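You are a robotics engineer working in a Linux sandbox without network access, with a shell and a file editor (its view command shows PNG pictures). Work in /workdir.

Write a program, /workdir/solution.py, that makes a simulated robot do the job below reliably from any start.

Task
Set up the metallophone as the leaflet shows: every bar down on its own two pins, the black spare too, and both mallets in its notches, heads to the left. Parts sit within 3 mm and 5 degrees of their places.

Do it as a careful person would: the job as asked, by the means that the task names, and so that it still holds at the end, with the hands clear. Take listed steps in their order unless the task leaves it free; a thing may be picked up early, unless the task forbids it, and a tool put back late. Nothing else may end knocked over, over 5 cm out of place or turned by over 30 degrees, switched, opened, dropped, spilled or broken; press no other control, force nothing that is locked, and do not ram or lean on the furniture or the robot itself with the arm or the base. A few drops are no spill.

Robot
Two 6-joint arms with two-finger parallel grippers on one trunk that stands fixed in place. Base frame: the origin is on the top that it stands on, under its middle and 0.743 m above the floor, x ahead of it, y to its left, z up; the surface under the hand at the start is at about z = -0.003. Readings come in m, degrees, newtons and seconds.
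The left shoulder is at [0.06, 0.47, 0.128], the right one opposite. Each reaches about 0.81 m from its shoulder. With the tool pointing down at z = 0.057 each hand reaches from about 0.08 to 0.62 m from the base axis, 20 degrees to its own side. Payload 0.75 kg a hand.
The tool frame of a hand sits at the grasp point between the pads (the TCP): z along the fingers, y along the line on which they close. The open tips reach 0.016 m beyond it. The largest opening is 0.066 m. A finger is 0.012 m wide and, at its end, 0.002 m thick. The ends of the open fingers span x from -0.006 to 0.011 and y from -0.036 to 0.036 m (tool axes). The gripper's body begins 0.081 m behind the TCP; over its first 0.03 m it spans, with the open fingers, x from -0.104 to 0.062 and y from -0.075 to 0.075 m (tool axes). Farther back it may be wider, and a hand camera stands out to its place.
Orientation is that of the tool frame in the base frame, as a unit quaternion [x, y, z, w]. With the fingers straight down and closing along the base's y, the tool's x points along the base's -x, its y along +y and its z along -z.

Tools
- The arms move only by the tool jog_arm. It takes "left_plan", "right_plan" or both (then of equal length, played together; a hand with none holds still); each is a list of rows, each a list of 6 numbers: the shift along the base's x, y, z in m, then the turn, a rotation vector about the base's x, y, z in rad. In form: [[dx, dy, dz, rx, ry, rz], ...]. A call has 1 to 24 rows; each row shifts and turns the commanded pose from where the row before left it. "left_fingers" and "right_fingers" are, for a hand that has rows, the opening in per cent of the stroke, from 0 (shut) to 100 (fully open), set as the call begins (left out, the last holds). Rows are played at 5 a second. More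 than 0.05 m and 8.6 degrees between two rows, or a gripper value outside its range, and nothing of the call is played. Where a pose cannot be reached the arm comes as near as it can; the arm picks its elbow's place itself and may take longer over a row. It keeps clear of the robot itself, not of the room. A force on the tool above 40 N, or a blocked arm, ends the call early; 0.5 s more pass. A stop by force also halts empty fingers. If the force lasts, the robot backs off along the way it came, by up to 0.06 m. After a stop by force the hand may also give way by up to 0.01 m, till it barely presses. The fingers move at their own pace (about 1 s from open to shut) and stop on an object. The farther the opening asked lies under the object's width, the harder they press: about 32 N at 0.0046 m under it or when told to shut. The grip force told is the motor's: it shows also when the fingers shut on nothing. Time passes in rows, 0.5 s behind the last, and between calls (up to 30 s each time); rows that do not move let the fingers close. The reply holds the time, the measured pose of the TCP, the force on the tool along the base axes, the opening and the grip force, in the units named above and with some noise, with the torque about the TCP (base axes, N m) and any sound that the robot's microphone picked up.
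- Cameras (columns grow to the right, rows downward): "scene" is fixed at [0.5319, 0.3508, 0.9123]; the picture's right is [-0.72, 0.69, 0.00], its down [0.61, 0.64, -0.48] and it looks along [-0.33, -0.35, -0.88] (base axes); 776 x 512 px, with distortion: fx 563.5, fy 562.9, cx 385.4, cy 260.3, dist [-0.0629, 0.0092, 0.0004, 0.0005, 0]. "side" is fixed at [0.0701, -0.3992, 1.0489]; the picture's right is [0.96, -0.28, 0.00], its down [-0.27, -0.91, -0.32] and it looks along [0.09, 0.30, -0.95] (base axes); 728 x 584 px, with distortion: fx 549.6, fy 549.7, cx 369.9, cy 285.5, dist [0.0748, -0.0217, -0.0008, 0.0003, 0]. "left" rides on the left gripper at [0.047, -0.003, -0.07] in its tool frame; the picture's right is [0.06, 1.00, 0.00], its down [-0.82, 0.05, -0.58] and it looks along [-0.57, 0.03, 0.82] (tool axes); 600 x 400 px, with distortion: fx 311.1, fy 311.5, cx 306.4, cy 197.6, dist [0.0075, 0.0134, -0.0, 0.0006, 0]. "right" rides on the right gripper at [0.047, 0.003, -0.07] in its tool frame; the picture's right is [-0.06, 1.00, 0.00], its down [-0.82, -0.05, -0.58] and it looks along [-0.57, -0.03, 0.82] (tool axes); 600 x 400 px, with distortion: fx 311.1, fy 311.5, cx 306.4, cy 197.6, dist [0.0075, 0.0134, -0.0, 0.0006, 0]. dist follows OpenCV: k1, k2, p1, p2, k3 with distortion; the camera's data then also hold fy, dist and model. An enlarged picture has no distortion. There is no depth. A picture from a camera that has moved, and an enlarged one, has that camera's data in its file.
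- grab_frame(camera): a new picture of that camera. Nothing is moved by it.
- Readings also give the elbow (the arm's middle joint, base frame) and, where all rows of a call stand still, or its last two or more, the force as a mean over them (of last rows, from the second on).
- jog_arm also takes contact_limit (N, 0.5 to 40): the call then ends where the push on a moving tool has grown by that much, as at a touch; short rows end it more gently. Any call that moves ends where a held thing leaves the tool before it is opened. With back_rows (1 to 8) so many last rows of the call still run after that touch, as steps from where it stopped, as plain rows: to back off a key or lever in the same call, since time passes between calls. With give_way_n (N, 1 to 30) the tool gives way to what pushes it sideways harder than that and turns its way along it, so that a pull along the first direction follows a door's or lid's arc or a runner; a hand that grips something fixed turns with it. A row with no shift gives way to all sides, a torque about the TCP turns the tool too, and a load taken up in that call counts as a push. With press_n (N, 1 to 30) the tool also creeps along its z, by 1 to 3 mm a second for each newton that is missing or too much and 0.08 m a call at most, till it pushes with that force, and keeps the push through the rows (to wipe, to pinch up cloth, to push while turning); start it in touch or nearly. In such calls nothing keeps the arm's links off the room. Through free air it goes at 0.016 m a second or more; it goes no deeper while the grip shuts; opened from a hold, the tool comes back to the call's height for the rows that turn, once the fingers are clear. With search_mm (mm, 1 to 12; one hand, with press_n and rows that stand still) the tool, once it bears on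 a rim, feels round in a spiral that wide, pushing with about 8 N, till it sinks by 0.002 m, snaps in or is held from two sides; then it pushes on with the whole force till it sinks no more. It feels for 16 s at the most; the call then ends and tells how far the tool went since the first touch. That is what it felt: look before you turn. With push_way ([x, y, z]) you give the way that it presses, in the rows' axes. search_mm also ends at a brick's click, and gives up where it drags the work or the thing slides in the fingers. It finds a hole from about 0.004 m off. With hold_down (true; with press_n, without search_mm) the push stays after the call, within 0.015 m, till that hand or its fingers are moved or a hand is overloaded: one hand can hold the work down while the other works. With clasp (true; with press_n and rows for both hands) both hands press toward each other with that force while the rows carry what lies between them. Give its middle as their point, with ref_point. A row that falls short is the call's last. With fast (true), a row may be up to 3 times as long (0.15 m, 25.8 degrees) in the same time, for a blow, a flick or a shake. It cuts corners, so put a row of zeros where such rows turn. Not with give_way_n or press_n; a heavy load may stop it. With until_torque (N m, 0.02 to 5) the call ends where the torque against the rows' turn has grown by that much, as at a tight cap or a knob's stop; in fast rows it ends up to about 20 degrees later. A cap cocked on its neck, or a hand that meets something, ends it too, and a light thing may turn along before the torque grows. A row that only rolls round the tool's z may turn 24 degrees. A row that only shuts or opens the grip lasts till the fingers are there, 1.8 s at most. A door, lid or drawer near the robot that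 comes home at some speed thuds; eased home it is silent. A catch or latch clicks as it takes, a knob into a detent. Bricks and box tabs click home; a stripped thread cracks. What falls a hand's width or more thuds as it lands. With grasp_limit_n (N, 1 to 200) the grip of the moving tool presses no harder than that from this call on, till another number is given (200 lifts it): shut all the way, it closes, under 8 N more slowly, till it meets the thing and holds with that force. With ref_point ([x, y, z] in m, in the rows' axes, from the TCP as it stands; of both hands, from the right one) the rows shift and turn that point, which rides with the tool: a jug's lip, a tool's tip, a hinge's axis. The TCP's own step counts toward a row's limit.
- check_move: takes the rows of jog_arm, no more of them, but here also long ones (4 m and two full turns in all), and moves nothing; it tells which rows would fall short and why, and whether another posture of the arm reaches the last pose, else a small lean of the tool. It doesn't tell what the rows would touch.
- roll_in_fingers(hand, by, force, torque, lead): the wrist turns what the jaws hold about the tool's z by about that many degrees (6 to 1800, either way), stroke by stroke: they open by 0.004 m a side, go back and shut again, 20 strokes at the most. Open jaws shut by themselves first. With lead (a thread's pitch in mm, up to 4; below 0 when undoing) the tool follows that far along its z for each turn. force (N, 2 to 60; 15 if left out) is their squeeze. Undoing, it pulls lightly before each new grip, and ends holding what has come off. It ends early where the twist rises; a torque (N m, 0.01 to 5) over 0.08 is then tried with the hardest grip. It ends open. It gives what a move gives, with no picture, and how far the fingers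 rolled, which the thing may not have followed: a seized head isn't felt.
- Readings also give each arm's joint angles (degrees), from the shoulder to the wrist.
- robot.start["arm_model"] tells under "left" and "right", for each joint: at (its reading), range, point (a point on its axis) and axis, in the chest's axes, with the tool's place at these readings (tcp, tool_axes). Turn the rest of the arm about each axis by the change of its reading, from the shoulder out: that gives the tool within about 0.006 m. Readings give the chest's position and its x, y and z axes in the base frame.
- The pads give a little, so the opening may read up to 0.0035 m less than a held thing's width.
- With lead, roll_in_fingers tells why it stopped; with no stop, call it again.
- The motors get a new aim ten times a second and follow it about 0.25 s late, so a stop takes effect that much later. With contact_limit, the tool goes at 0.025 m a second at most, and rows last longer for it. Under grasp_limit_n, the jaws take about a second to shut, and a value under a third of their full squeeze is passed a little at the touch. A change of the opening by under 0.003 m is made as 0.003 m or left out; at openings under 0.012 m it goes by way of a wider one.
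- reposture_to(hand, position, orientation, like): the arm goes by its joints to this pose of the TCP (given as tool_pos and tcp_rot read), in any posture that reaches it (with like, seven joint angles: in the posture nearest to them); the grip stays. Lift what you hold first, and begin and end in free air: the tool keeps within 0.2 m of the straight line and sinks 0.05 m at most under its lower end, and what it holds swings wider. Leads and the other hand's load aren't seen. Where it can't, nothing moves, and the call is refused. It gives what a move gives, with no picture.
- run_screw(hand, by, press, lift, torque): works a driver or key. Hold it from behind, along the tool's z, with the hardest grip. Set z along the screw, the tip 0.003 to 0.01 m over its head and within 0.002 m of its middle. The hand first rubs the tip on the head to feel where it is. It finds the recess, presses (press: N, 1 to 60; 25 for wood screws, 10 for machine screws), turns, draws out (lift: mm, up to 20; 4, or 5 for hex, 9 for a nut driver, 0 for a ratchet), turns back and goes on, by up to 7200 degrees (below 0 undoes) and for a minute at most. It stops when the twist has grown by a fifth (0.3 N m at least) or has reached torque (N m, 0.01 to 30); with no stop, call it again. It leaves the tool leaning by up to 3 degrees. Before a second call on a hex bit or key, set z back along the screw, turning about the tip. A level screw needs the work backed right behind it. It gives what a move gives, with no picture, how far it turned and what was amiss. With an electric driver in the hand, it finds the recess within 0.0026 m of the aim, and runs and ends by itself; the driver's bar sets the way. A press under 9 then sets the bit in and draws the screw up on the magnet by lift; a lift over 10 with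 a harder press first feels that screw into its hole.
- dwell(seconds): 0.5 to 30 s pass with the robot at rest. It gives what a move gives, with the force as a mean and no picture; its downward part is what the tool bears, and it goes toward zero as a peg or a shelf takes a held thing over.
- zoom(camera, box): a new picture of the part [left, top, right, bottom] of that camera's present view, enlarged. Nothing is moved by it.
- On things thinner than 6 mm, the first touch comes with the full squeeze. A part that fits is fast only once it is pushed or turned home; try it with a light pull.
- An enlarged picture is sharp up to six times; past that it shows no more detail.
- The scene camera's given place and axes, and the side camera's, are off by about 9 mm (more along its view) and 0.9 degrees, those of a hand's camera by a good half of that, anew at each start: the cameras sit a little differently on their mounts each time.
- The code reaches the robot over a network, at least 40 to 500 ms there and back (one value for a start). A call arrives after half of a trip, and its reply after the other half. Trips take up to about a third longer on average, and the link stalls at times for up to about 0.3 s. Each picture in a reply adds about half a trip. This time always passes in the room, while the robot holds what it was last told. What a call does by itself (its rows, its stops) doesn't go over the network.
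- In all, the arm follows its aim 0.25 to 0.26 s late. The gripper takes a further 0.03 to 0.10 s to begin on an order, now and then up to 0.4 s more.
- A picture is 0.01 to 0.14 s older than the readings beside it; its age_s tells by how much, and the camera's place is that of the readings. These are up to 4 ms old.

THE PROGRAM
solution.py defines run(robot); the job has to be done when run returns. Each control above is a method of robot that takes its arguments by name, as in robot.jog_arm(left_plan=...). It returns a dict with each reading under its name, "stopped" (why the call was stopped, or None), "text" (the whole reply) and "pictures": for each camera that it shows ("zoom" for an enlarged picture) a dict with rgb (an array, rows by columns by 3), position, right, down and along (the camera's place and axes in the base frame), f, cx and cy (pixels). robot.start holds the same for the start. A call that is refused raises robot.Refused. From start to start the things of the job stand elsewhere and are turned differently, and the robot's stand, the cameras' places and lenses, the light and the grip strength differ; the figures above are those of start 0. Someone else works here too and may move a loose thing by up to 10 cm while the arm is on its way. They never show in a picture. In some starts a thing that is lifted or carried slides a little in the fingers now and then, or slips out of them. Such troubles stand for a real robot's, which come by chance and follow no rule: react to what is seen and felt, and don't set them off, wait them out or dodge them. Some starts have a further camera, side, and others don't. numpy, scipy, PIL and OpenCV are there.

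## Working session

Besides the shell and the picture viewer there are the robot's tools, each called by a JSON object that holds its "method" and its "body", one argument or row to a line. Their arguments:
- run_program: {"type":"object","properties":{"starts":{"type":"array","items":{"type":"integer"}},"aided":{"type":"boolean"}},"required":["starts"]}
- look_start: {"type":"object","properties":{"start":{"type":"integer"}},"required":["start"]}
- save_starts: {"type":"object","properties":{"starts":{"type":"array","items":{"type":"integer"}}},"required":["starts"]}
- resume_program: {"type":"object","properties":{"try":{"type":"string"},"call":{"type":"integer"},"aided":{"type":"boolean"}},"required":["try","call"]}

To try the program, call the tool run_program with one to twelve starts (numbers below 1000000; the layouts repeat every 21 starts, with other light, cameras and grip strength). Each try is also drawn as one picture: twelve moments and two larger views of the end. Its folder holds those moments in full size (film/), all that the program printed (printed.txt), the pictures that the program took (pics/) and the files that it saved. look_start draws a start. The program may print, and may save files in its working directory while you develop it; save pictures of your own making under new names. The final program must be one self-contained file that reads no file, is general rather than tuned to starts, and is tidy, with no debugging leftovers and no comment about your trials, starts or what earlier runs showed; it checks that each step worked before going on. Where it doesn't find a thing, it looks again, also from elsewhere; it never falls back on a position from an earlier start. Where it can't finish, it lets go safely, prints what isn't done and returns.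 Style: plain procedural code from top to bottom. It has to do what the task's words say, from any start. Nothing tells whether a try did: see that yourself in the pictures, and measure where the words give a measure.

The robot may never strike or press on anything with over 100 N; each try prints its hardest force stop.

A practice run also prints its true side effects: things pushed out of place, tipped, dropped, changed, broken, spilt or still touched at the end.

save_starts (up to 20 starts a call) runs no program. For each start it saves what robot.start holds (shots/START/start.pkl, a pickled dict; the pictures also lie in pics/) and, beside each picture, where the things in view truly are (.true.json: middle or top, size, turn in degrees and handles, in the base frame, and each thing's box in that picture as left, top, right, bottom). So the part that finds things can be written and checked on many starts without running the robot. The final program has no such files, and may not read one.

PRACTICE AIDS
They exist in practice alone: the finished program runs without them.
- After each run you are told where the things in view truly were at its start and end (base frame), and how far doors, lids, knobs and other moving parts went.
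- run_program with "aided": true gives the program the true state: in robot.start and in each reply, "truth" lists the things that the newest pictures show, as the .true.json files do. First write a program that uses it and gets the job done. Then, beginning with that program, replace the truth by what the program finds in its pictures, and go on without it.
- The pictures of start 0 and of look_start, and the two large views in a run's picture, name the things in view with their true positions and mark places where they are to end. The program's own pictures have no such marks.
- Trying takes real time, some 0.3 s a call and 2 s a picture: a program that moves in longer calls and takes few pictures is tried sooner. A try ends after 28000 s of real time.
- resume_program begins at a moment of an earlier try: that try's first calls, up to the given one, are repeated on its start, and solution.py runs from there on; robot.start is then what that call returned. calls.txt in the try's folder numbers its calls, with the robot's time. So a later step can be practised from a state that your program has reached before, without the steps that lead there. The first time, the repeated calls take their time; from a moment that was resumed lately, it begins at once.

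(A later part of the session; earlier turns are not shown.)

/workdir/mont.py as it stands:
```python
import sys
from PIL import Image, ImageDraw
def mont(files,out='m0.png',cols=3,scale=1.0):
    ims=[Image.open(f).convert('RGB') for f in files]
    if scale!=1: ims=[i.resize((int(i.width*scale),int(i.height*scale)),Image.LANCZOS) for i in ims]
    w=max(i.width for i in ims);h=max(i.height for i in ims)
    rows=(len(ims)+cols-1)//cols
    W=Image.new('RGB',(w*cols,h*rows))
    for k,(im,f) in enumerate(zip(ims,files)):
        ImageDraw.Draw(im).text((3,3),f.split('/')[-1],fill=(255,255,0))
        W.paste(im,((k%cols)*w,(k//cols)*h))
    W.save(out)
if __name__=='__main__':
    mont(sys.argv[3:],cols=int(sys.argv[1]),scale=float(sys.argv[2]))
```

```bash
cd /workdir; d=$(ls -d runs/* | tail -1); cat $d/printed.txt | cut -c1-200; ls $d/pics | grep png | tr '\n' ' '; python3 mont.py 2 1 $(ls $d/pics/00[3-9]*.png $d/pics/01[0-4]*.png | grep zoom | head -8)
```

```text
go left [0.3  0.55 0.2 ] err mm [-0.9  0.6  4. ] rot [-0.46 -0.34 -0.11] None [0.1, -0.3, 2.2] [] 2.8
go right [ 0.3 -0.5  0.2] err mm [0.2 1.4 8.5] rot [ 1.6   0.11 -0.11] None [3.8, 0.0, 2.5] [] 6.9
go right [ 0.24 -0.13  0.17] err mm [-1.9 -2.8 -5. ] rot [-0.16  0.49 -0.65] None [-2.3, -6.1, -2.1] [] 12.6
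go right [ 0.24 -0.13  0.17] err mm [ 0.7 -1.4  0.4] rot [-0.16  0.    0.16] None [-2.3, -4.6, -2.8] [] 13.6
go right [ 0.17 -0.15  0.08] err mm [ 1.8  2.  -1.4] rot [-0.16  0.    0.81] None [3.2, 6.1, -0.2] [] 15.4
go right [ 0.17 -0.15  0.08] err mm [ 1.4  0.7 -0.1] rot [-0.   -0.16 -0.32] None [2.8, 6.1, -1.2] [] 16.5
go right [ 0.29 -0.2   0.1 ] err mm [-6.4 -1.7  2.9] rot [0.73 0.24 0.  ] None [-4.8, -4.2, -0.7] [] 18.9
go right [ 0.29 -0.2   0.1 ] err mm [-1.2  0.9  0.5] rot [ 0.16 -0.    0.16] None [-3.6, -3.3, -1.3] [] 20.0
go right [ 0.29 -0.1   0.1 ] err mm [ 3.9 -2.9 -1.4] rot [-1.95  0.23 -0.11] None [-3.7, -6.5, -1.3] [] 23.6
go right [ 0.29 -0.1   0.1 ] err mm [ 1.3  2.2 -6.5] rot [-0.34  0.23 -0.23] None [4.1, 7.7, 0.0] [] 24.6
go right [ 0.17 -0.02  0.16] err mm [1.9 1.6 5.2] rot [ 0.11 -0.57  0.46] None [0.2, -5.0, -1.8] [] 27.0
go right [ 0.17 -0.02  0.16] err mm [0.7 2.  0.9] rot [ 0.34 -0.46  0.  ] None [1.5, 2.8, 1.7] [] 28.1
go right [ 0.17 -0.02  0.12] err mm [-0.3 -2.1 -0.4] rot [-2.18  0.34 -0.57] None [1.2, 2.9, 1.9] [] 33.9
go right [ 0.17 -0.02  0.12] err mm [ 0.1 -0.7 -7.9] rot [-1.15  0.    0.  ] None [1.7, 8.0, 0.0] [] 35.0
go right [ 0.3  -0.02  0.14] err mm [-3.3 -1.2  5.5] rot [0.92 0.34 0.46] None [-4.8, -8.8, -1.5] [] 37.0
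go right [ 0.3  -0.02  0.14] err mm [-0.3 -0.2 -0.2] rot [ 0.11 -0.    0.23] None [-4.2, -9.1, -2.3] [] 38.0
go right [ 0.43 -0.08  0.14] err mm [-92.3  45.2   0.3] rot [  15.27    0.67 -124.63] None [-6.3, -9.8, -2.6] ['row 8 (row 8: joint 6 at its end (1 is at the shoulder); short by 0.008 m and 8.0 degree
go right [ 0.43 -0.08  0.14] err mm [-92.3  45.3   0.4] rot [  15.27    0.67 -124.63] None [-3.6, -5.9, -1.6] ['row 1 (row 1: joint 6 at its end (1 is at the shoulder); short by 0.008 m and 8.0 degree
go right [ 0.3 -0.5  0.2] err mm [ 37.8 465.7 -59.9] rot [  -0.99   -7.64 -125.75] None [0.6, 2.9, 1.6] ['row 1 (row 1: joint 6 at its end (1 is at the shoulder); short by 0.028 m and 8.0 degrees)'] 4
go left [0.28 0.1  0.15] err mm [ 4.5 10.  -6.6] rot [ 1.37 -0.11  1.37] None [-2.0, 12.9, -1.1] [] 46.7
go left [0.28 0.1  0.15] err mm [ 7.6  7.6 -6.2] rot [1.72 0.34 1.6 ] None [-3.8, 21.0, -6.0] [] 47.8
go left [0.24 0.15 0.15] err mm [ -9.7 -18.3   2.4] rot [ 0.81  3.89 -1.86] None [4.2, -7.1, 0.8] [] 51.2
go left [0.24 0.15 0.15] err mm [-4.2 -2.4  0.8] rot [-0.08  0.24 -1.46] None [3.4, -6.5, 1.5] [] 52.2
go left [0.4  0.09 0.12] err mm [-10.7  -3.9   8.9] rot [-1.46 -0.49 -2.27] None [-14.0, 13.9, 4.9] [] 54.5
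go left [0.4  0.09 0.12] err mm [-3.8 -8.   6.4] rot [-1.22 -0.08 -1.94] None [-15.1, 14.9, 8.2] [] 55.5
go left [0.2  0.1  0.15] err mm [ 16.9  15.5 -15.3] rot [ 1.38 -0.8   5.27] None [2.8, -7.5, 0.3] [] 59.2
go left [0.2  0.1  0.15] err mm [-0.8  4.1 -2.9] rot [ 0.34  0.34 -0.11] None [-0.3, -0.2, -3.8] [] 60.2
go left [0.35 0.55 0.15] err mm [-111.8 -334.3    6.7] rot [  1.88   1.44 131.83] None [2.4, -5.3, 0.4] ['row 7 (row 7: joint 6 at its end (1 is at the shoulder); short by 0.018 m and 7.0 degrees)'] 6
100 0.066 0.1 64.1
70 0.046 0.1 66.1
45 0.03 0.0 68.1
30 0.02 0.0 70.3
10 0.006 0.2 72.3
0 0.0 25.7 74.4
go left [0.35 0.55 0.15] err mm [-5.5 -2.9 -0.5] rot [ 0.89  1.05 -0.08] None [-5.4, -1.2, -1.8] [] 81.8
000_left.png 000_right.png 000_scene.png 000_side.png 004_scene.png 005_zoom.png 006_zoom.png 007_zoom.png 008_zoom.png 009_zoom.png 010_side.png 011_zoom.png 012_zoom.png 013_zoom.png 014_zoom.png 015_zoom.png 019_right.png 022_right.png 023_zoom.png 024_zoom.png 028_right.png 029_zoom.png 033_right.png 034_zoom.png 037_right.png 038_zoom.png 042_right.png 045_right.png 049_right.png 050_zoom.png 051_zoom.png 056_left.png 060_left.png 063_left.png 064_zoom.png 068_left.png 071_left.png 074_left.png 076_left.png 079_left.png 081_left.png 083_left.png 086_scene.png 087_zoom.png 089_zoom.png 
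```

View /workdir/m0.png

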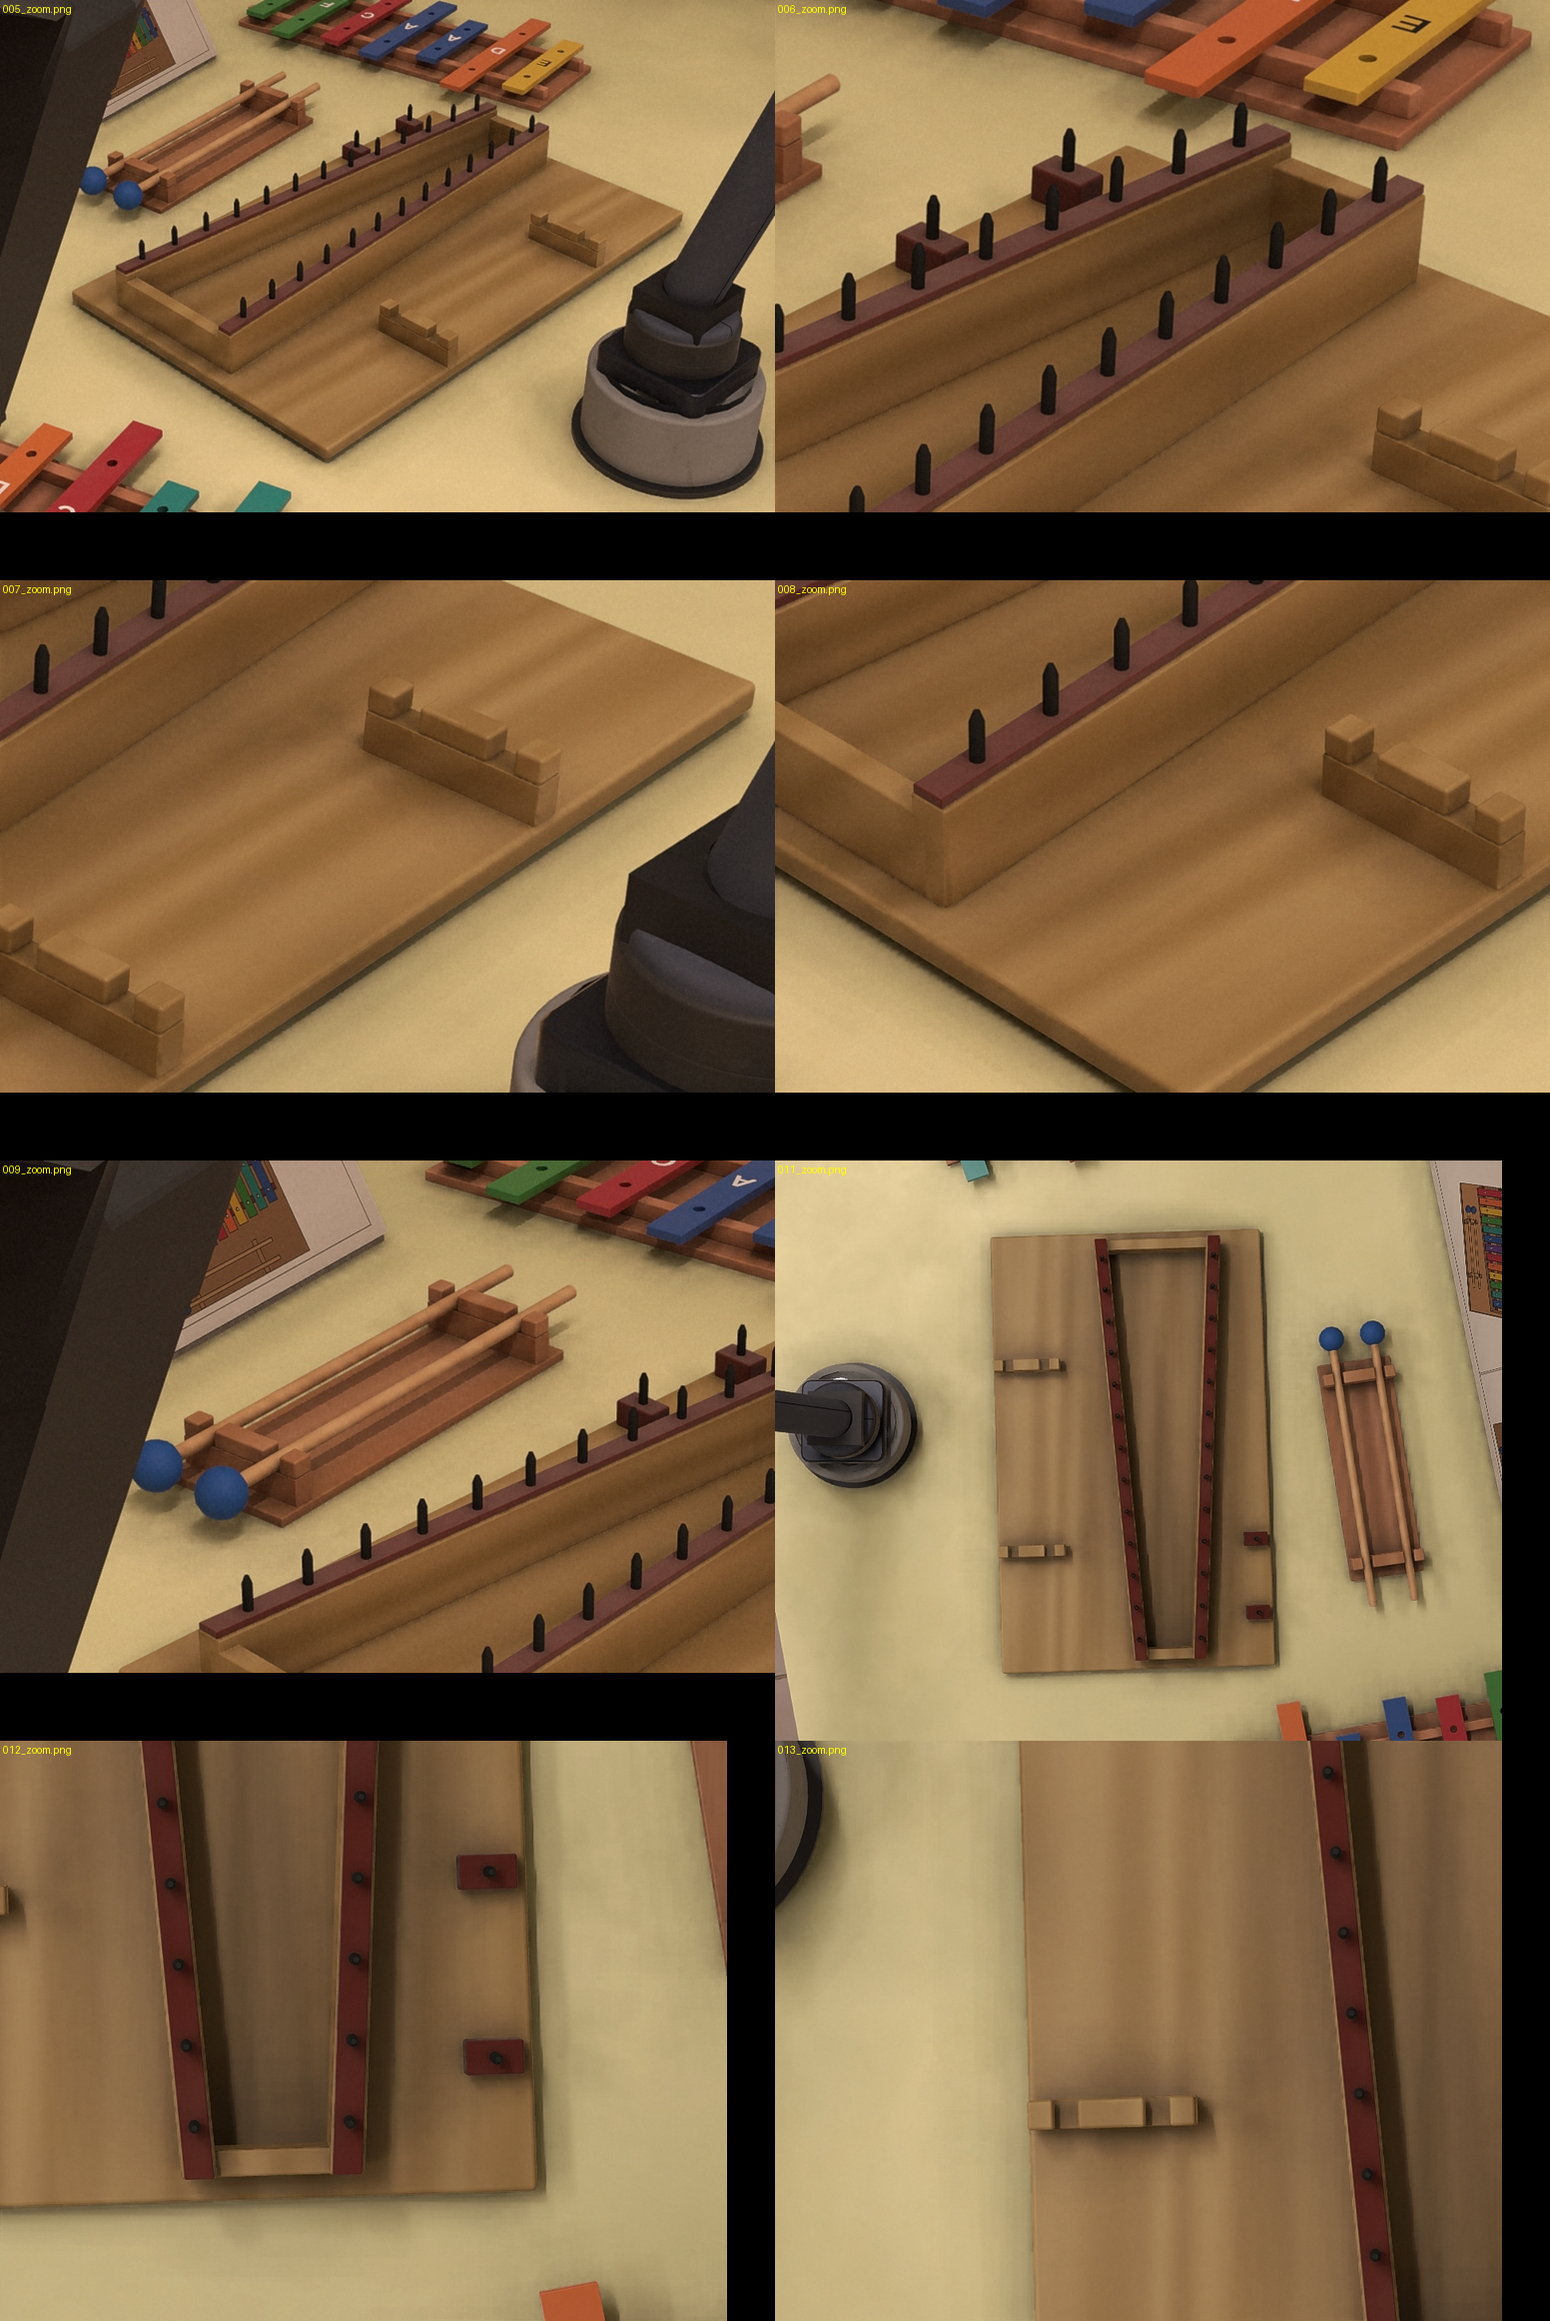

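```bash
cd /workdir; d=runs/006_start18/pics; python3 mont.py 3 1 $d/0{19,22,23,24,29,34,37,42,45,63,64,71,76,79,83}*.png; cp m0.png m1.png;  python3 mont.py 2 1 $d/0{14,15,87,89}*.png
```

```text
(no output)
```

View /workdir/m1.png

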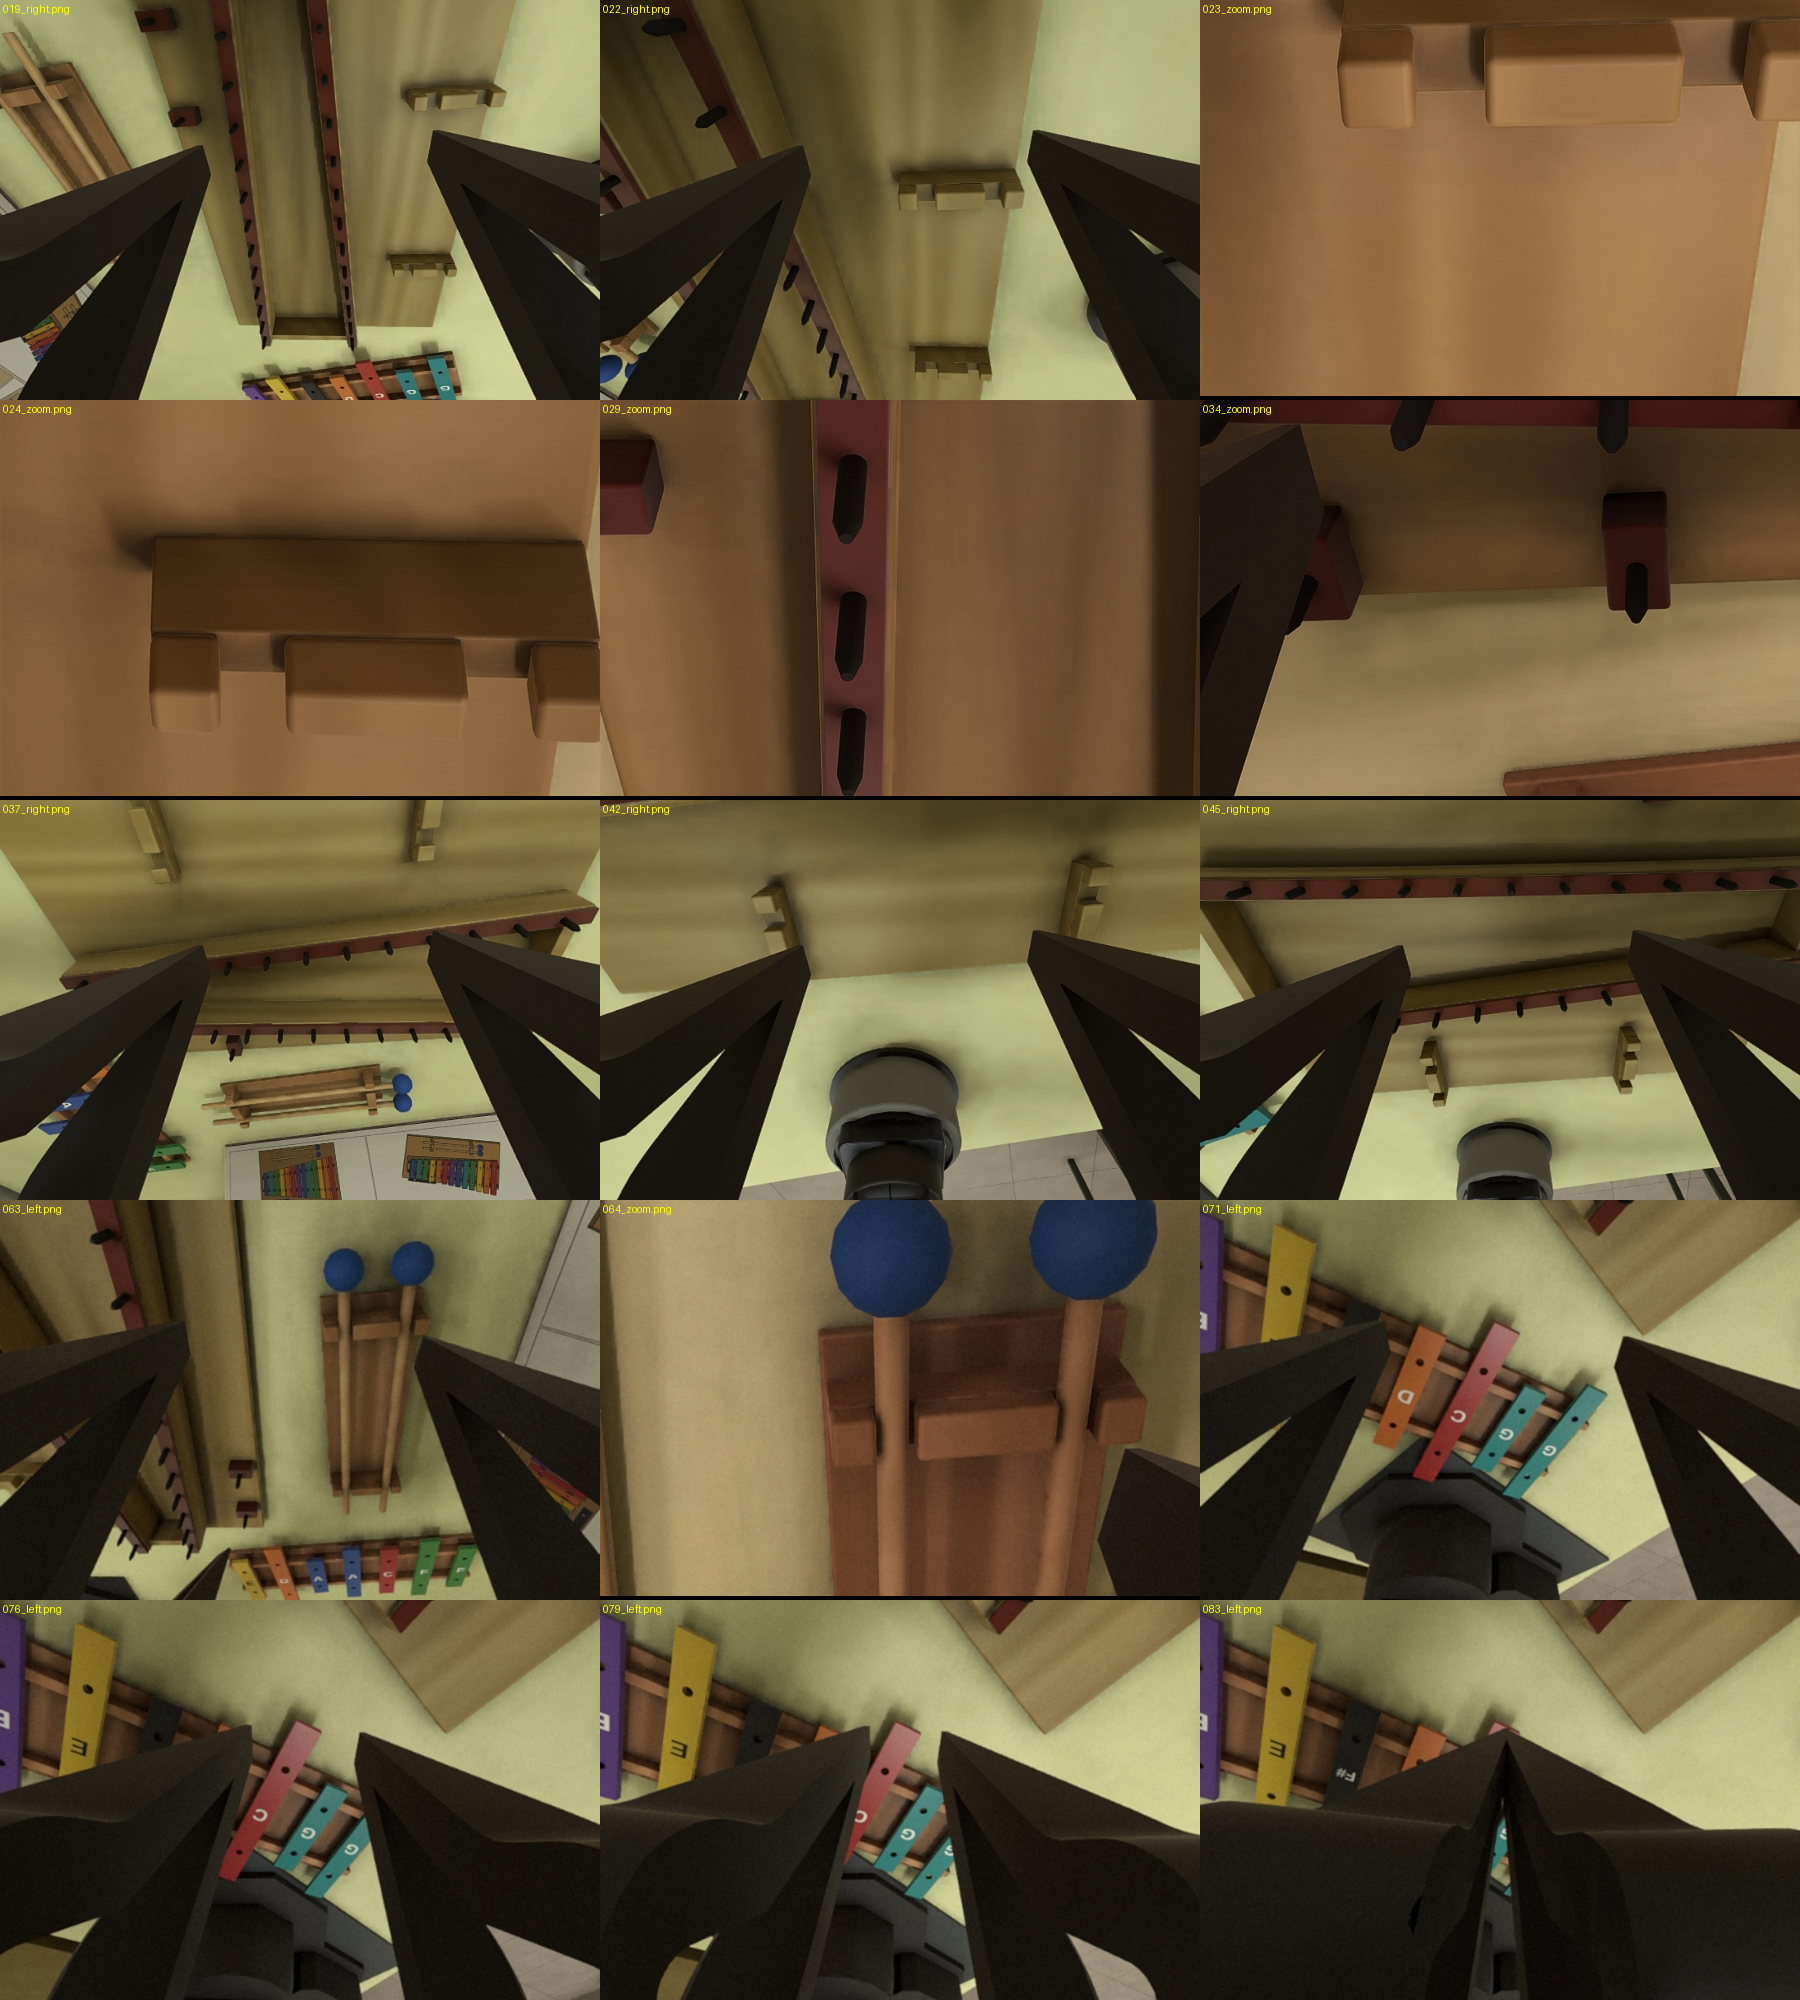

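View /workdir/m0.png

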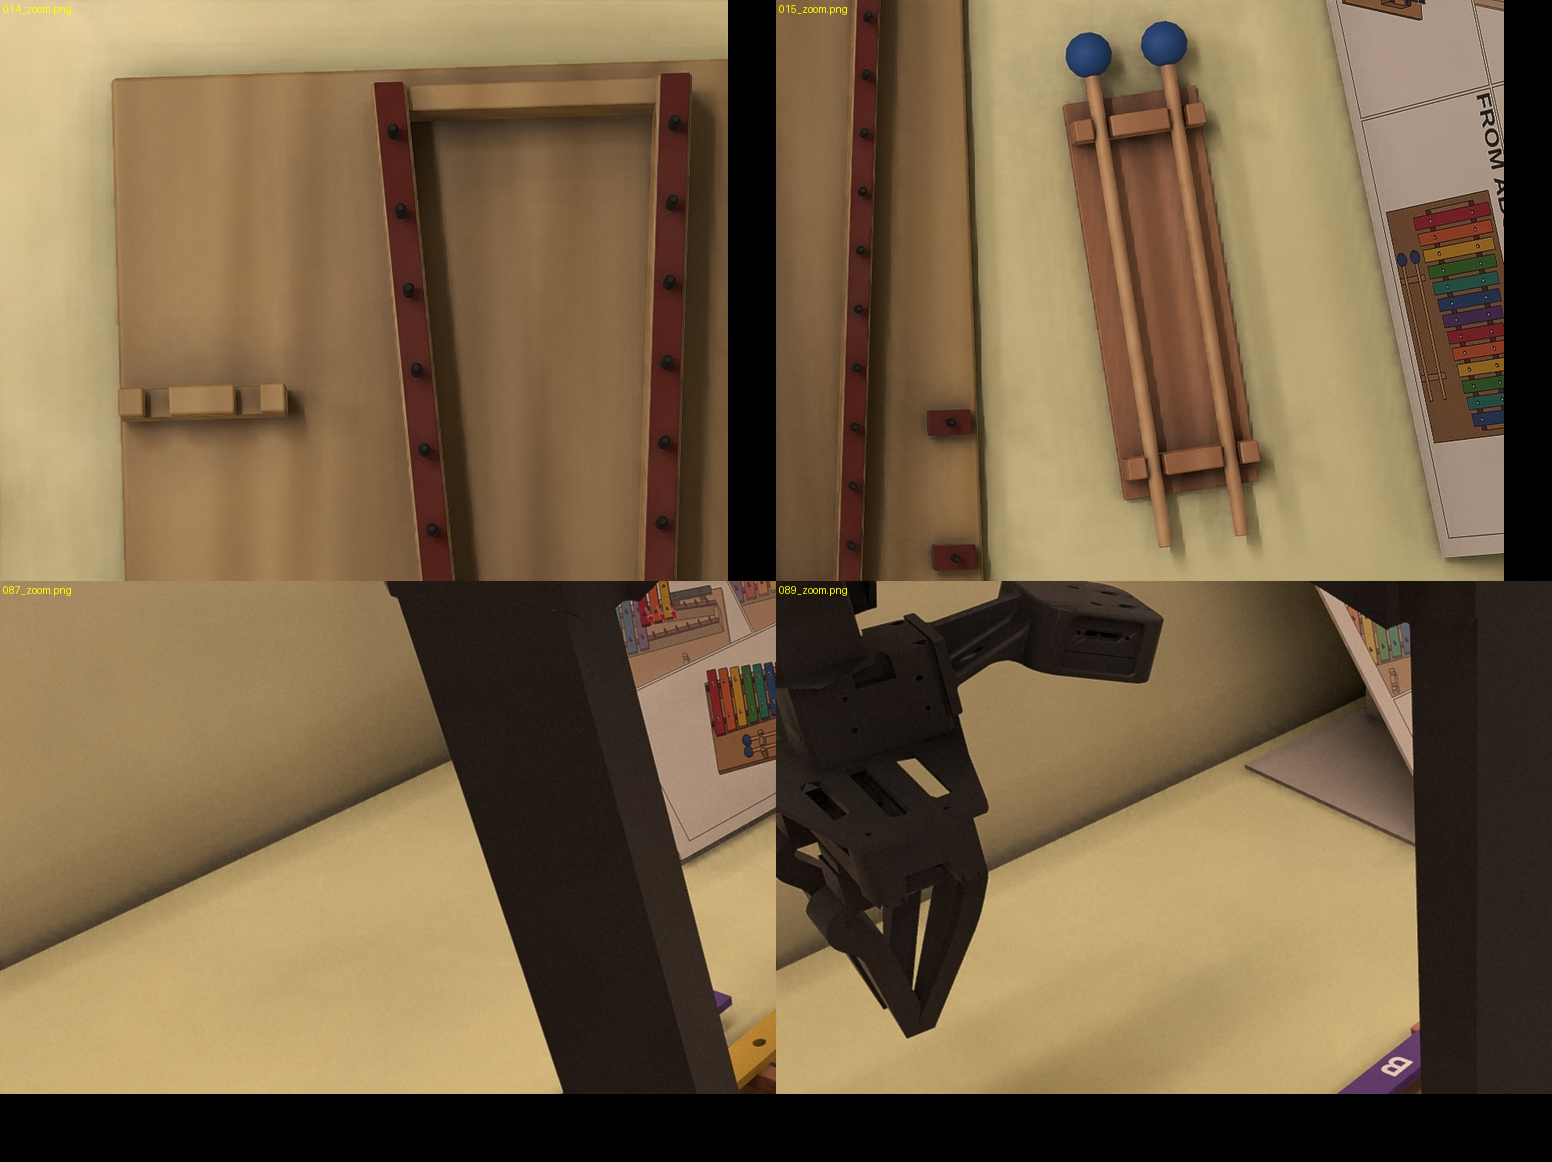

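```bash
cd /workdir; cat > tri.py <<'E'
import json,numpy as np
from scipy.optimize import least_squares
from scipy.spatial.transform import Rotation as Rot
D='runs/006_start18/pics/'
def cam(n):
    j=json.load(open(D+n+'_zoom.json')); return j
def ray(n,u,v):
    j=cam(n); d=np.array(j['along'])+np.array(j['right'])*(u-j['cx'])/j['f']+np.array(j['down'])*(v-j['cy'])/j['f']
    return np.array(j['position']),d/np.linalg.norm(d)
# name: (side obs),(scene obs)
P={'c--':(('014',112,79),('005',327,453)),
'c-+':(('011',485,69),('005',72,294)),
'c+-':(('011',228,512),('007',755,684-581)),
'c++':(('012',537,2192-1743),('006',1130-776,146)),
'pin0near tip':(('014',393,132),('008',977-776,710-581)),
'pin0far tip':(('014',675,123),('009',247,1577-1162)),
'pin12near tip':(('012',195,2130-1743),('006',1383-776,157)),
'pin12far tip':(('012',351,2125-1743),('006',1242-776,103)),
'pin3near tip':(('014',416,371),('008',1192-776,580-581)),
'bl0 tip':(('012',492,1875-1743),('006',934-776,195)),
'bl1 tip':(('012',499,2062-1743),('006',1070-776,128)),
'felt0 near outer':(('014',374,83),('008',942-776,800-581)),
'felt0 near inner':(('014',403,82),('008',915-776,786-581)),
'felt12 near outer':(('012',185,2182-1743),('006',1425-776,186)),
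'felt12 near inner':(('012',214,2181-1743),('006',1403-776,176)),
'blk0 ++':(('012',517,1890-1743),('006',926-776,222)),
'blk0 --':(('012',458,1858-1743),('006',941-776,254)),
'tooth0 outer top mid':(('014',131,402),('008',1502-776,804-581)),
'tooth0 mid':(('014',202,400),('008',1427-776,768-581)),
'tooth0 inner':(('014',274,397),('008',1351-776,727-581)),
'tooth1 outer':(('013',1042-776,2117-1743),('007',538,750-581)),
'tooth1 inner':(('013',1186-776,2113-1743),('007',391,689-581)),
'endwall0 inner near':(('014',410,109),('008',915-776,785-581)),
}
F=Rot.from_euler('z',-88,degrees=True).as_matrix(); t=np.array([0.243,-0.021,-0.004])
def tri(x,o):
    A=np.zeros((3,3));b=np.zeros(3);L=[]
    for k in range(2):
        c,d=ray(*o[k]); c=F.T@(c-t)+x[6*k:6*k+3]; d=Rot.from_rotvec(x[6*k+3:6*k+6]).apply(F.T@d)
        M=np.eye(3)-np.outer(d,d);A+=M;b+=M@c;L.append((M,c))
    p=np.linalg.solve(A,b); return p,L[0][0]@(p-L[0][1])
def res(x):
    r=list(x[[0,1,2,6,7,8]]/0.008*0.0005)+list(x[[3,4,5,9,10,11]]/0.015*0.0005)
    z=[]
    for n,o in P.items():
        p,e=tri(x,o)
        if 'endwall' not in n: r+=list(e)
        if n[0]=='c': r+=[p[0]-0.19*(1 if n[1]=='+' else -1),p[1]-0.118*(1 if n[2]=='+' else -1)]; z.append(p[2])
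        if n.startswith('pin'): r.append(p[2]-0.058)
    r+=list(np.array(z)-np.mean(z))
    return r
x=least_squares(res,np.zeros(12),loss='soft_l1',f_scale=0.0005).x
print(x.round(4))
for n,o in P.items():
    p,e=tri(x,o); print(n,(p*1000).round(1),round(np.linalg.norm(e)*1000,2))
np.save('camfix18.npy',x)
E
python3 tri.py
```

```text
[-0.0012  0.0041  0.015   0.0019 -0.0029  0.0015 -0.0044 -0.022   0.0051
  0.0053  0.017   0.0083]
c-- [-190.  -118.2   10.1] 0.04
c-+ [-189.8  117.9   10.2] 0.33
c+- [ 189.2 -117.5   10.8] 0.07
c++ [190.4 117.9  10.5] 0.32
pin0near tip [-161.1  -20.4   58.5] 0.44
pin0far tip [-161.2   74.5   58.8] 0.4
pin12near tip [162.6   1.2  57.8] 0.03
pin12far tip [162.4  53.1  57.8] 0.12
pin3near tip [-80.1 -15.2  57.1] 0.3
bl0 tip [ 81.1 104.5  38.3] 0.13
bl1 tip [144.1 104.6  38.2] 0.11
felt0 near outer [-179.9  -26.8   44.8] 0.04
felt0 near inner [-179.9  -17.1   44.2] 0.26
felt12 near outer [180.6  -2.5  42.7] 0.13
felt12 near inner [181.    6.7  42.7] 0.57
blk0 ++ [ 87.  113.5  23.7] 0.49
blk0 -- [74.7 94.6 24.3] 0.73
tooth0 outer top mid [ -74.8 -112.9   33.3] 0.05
tooth0 mid [-74.7 -89.   32.2] 0.2
tooth0 inner [-74.9 -64.4  32.9] 0.22
tooth1 outer [  85.3 -112.7   32.2] 0.18
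tooth1 inner [ 85.6 -64.1  31. ] 0.14
endwall0 inner near [-173.1  -13.3   38.9] 2.17
```

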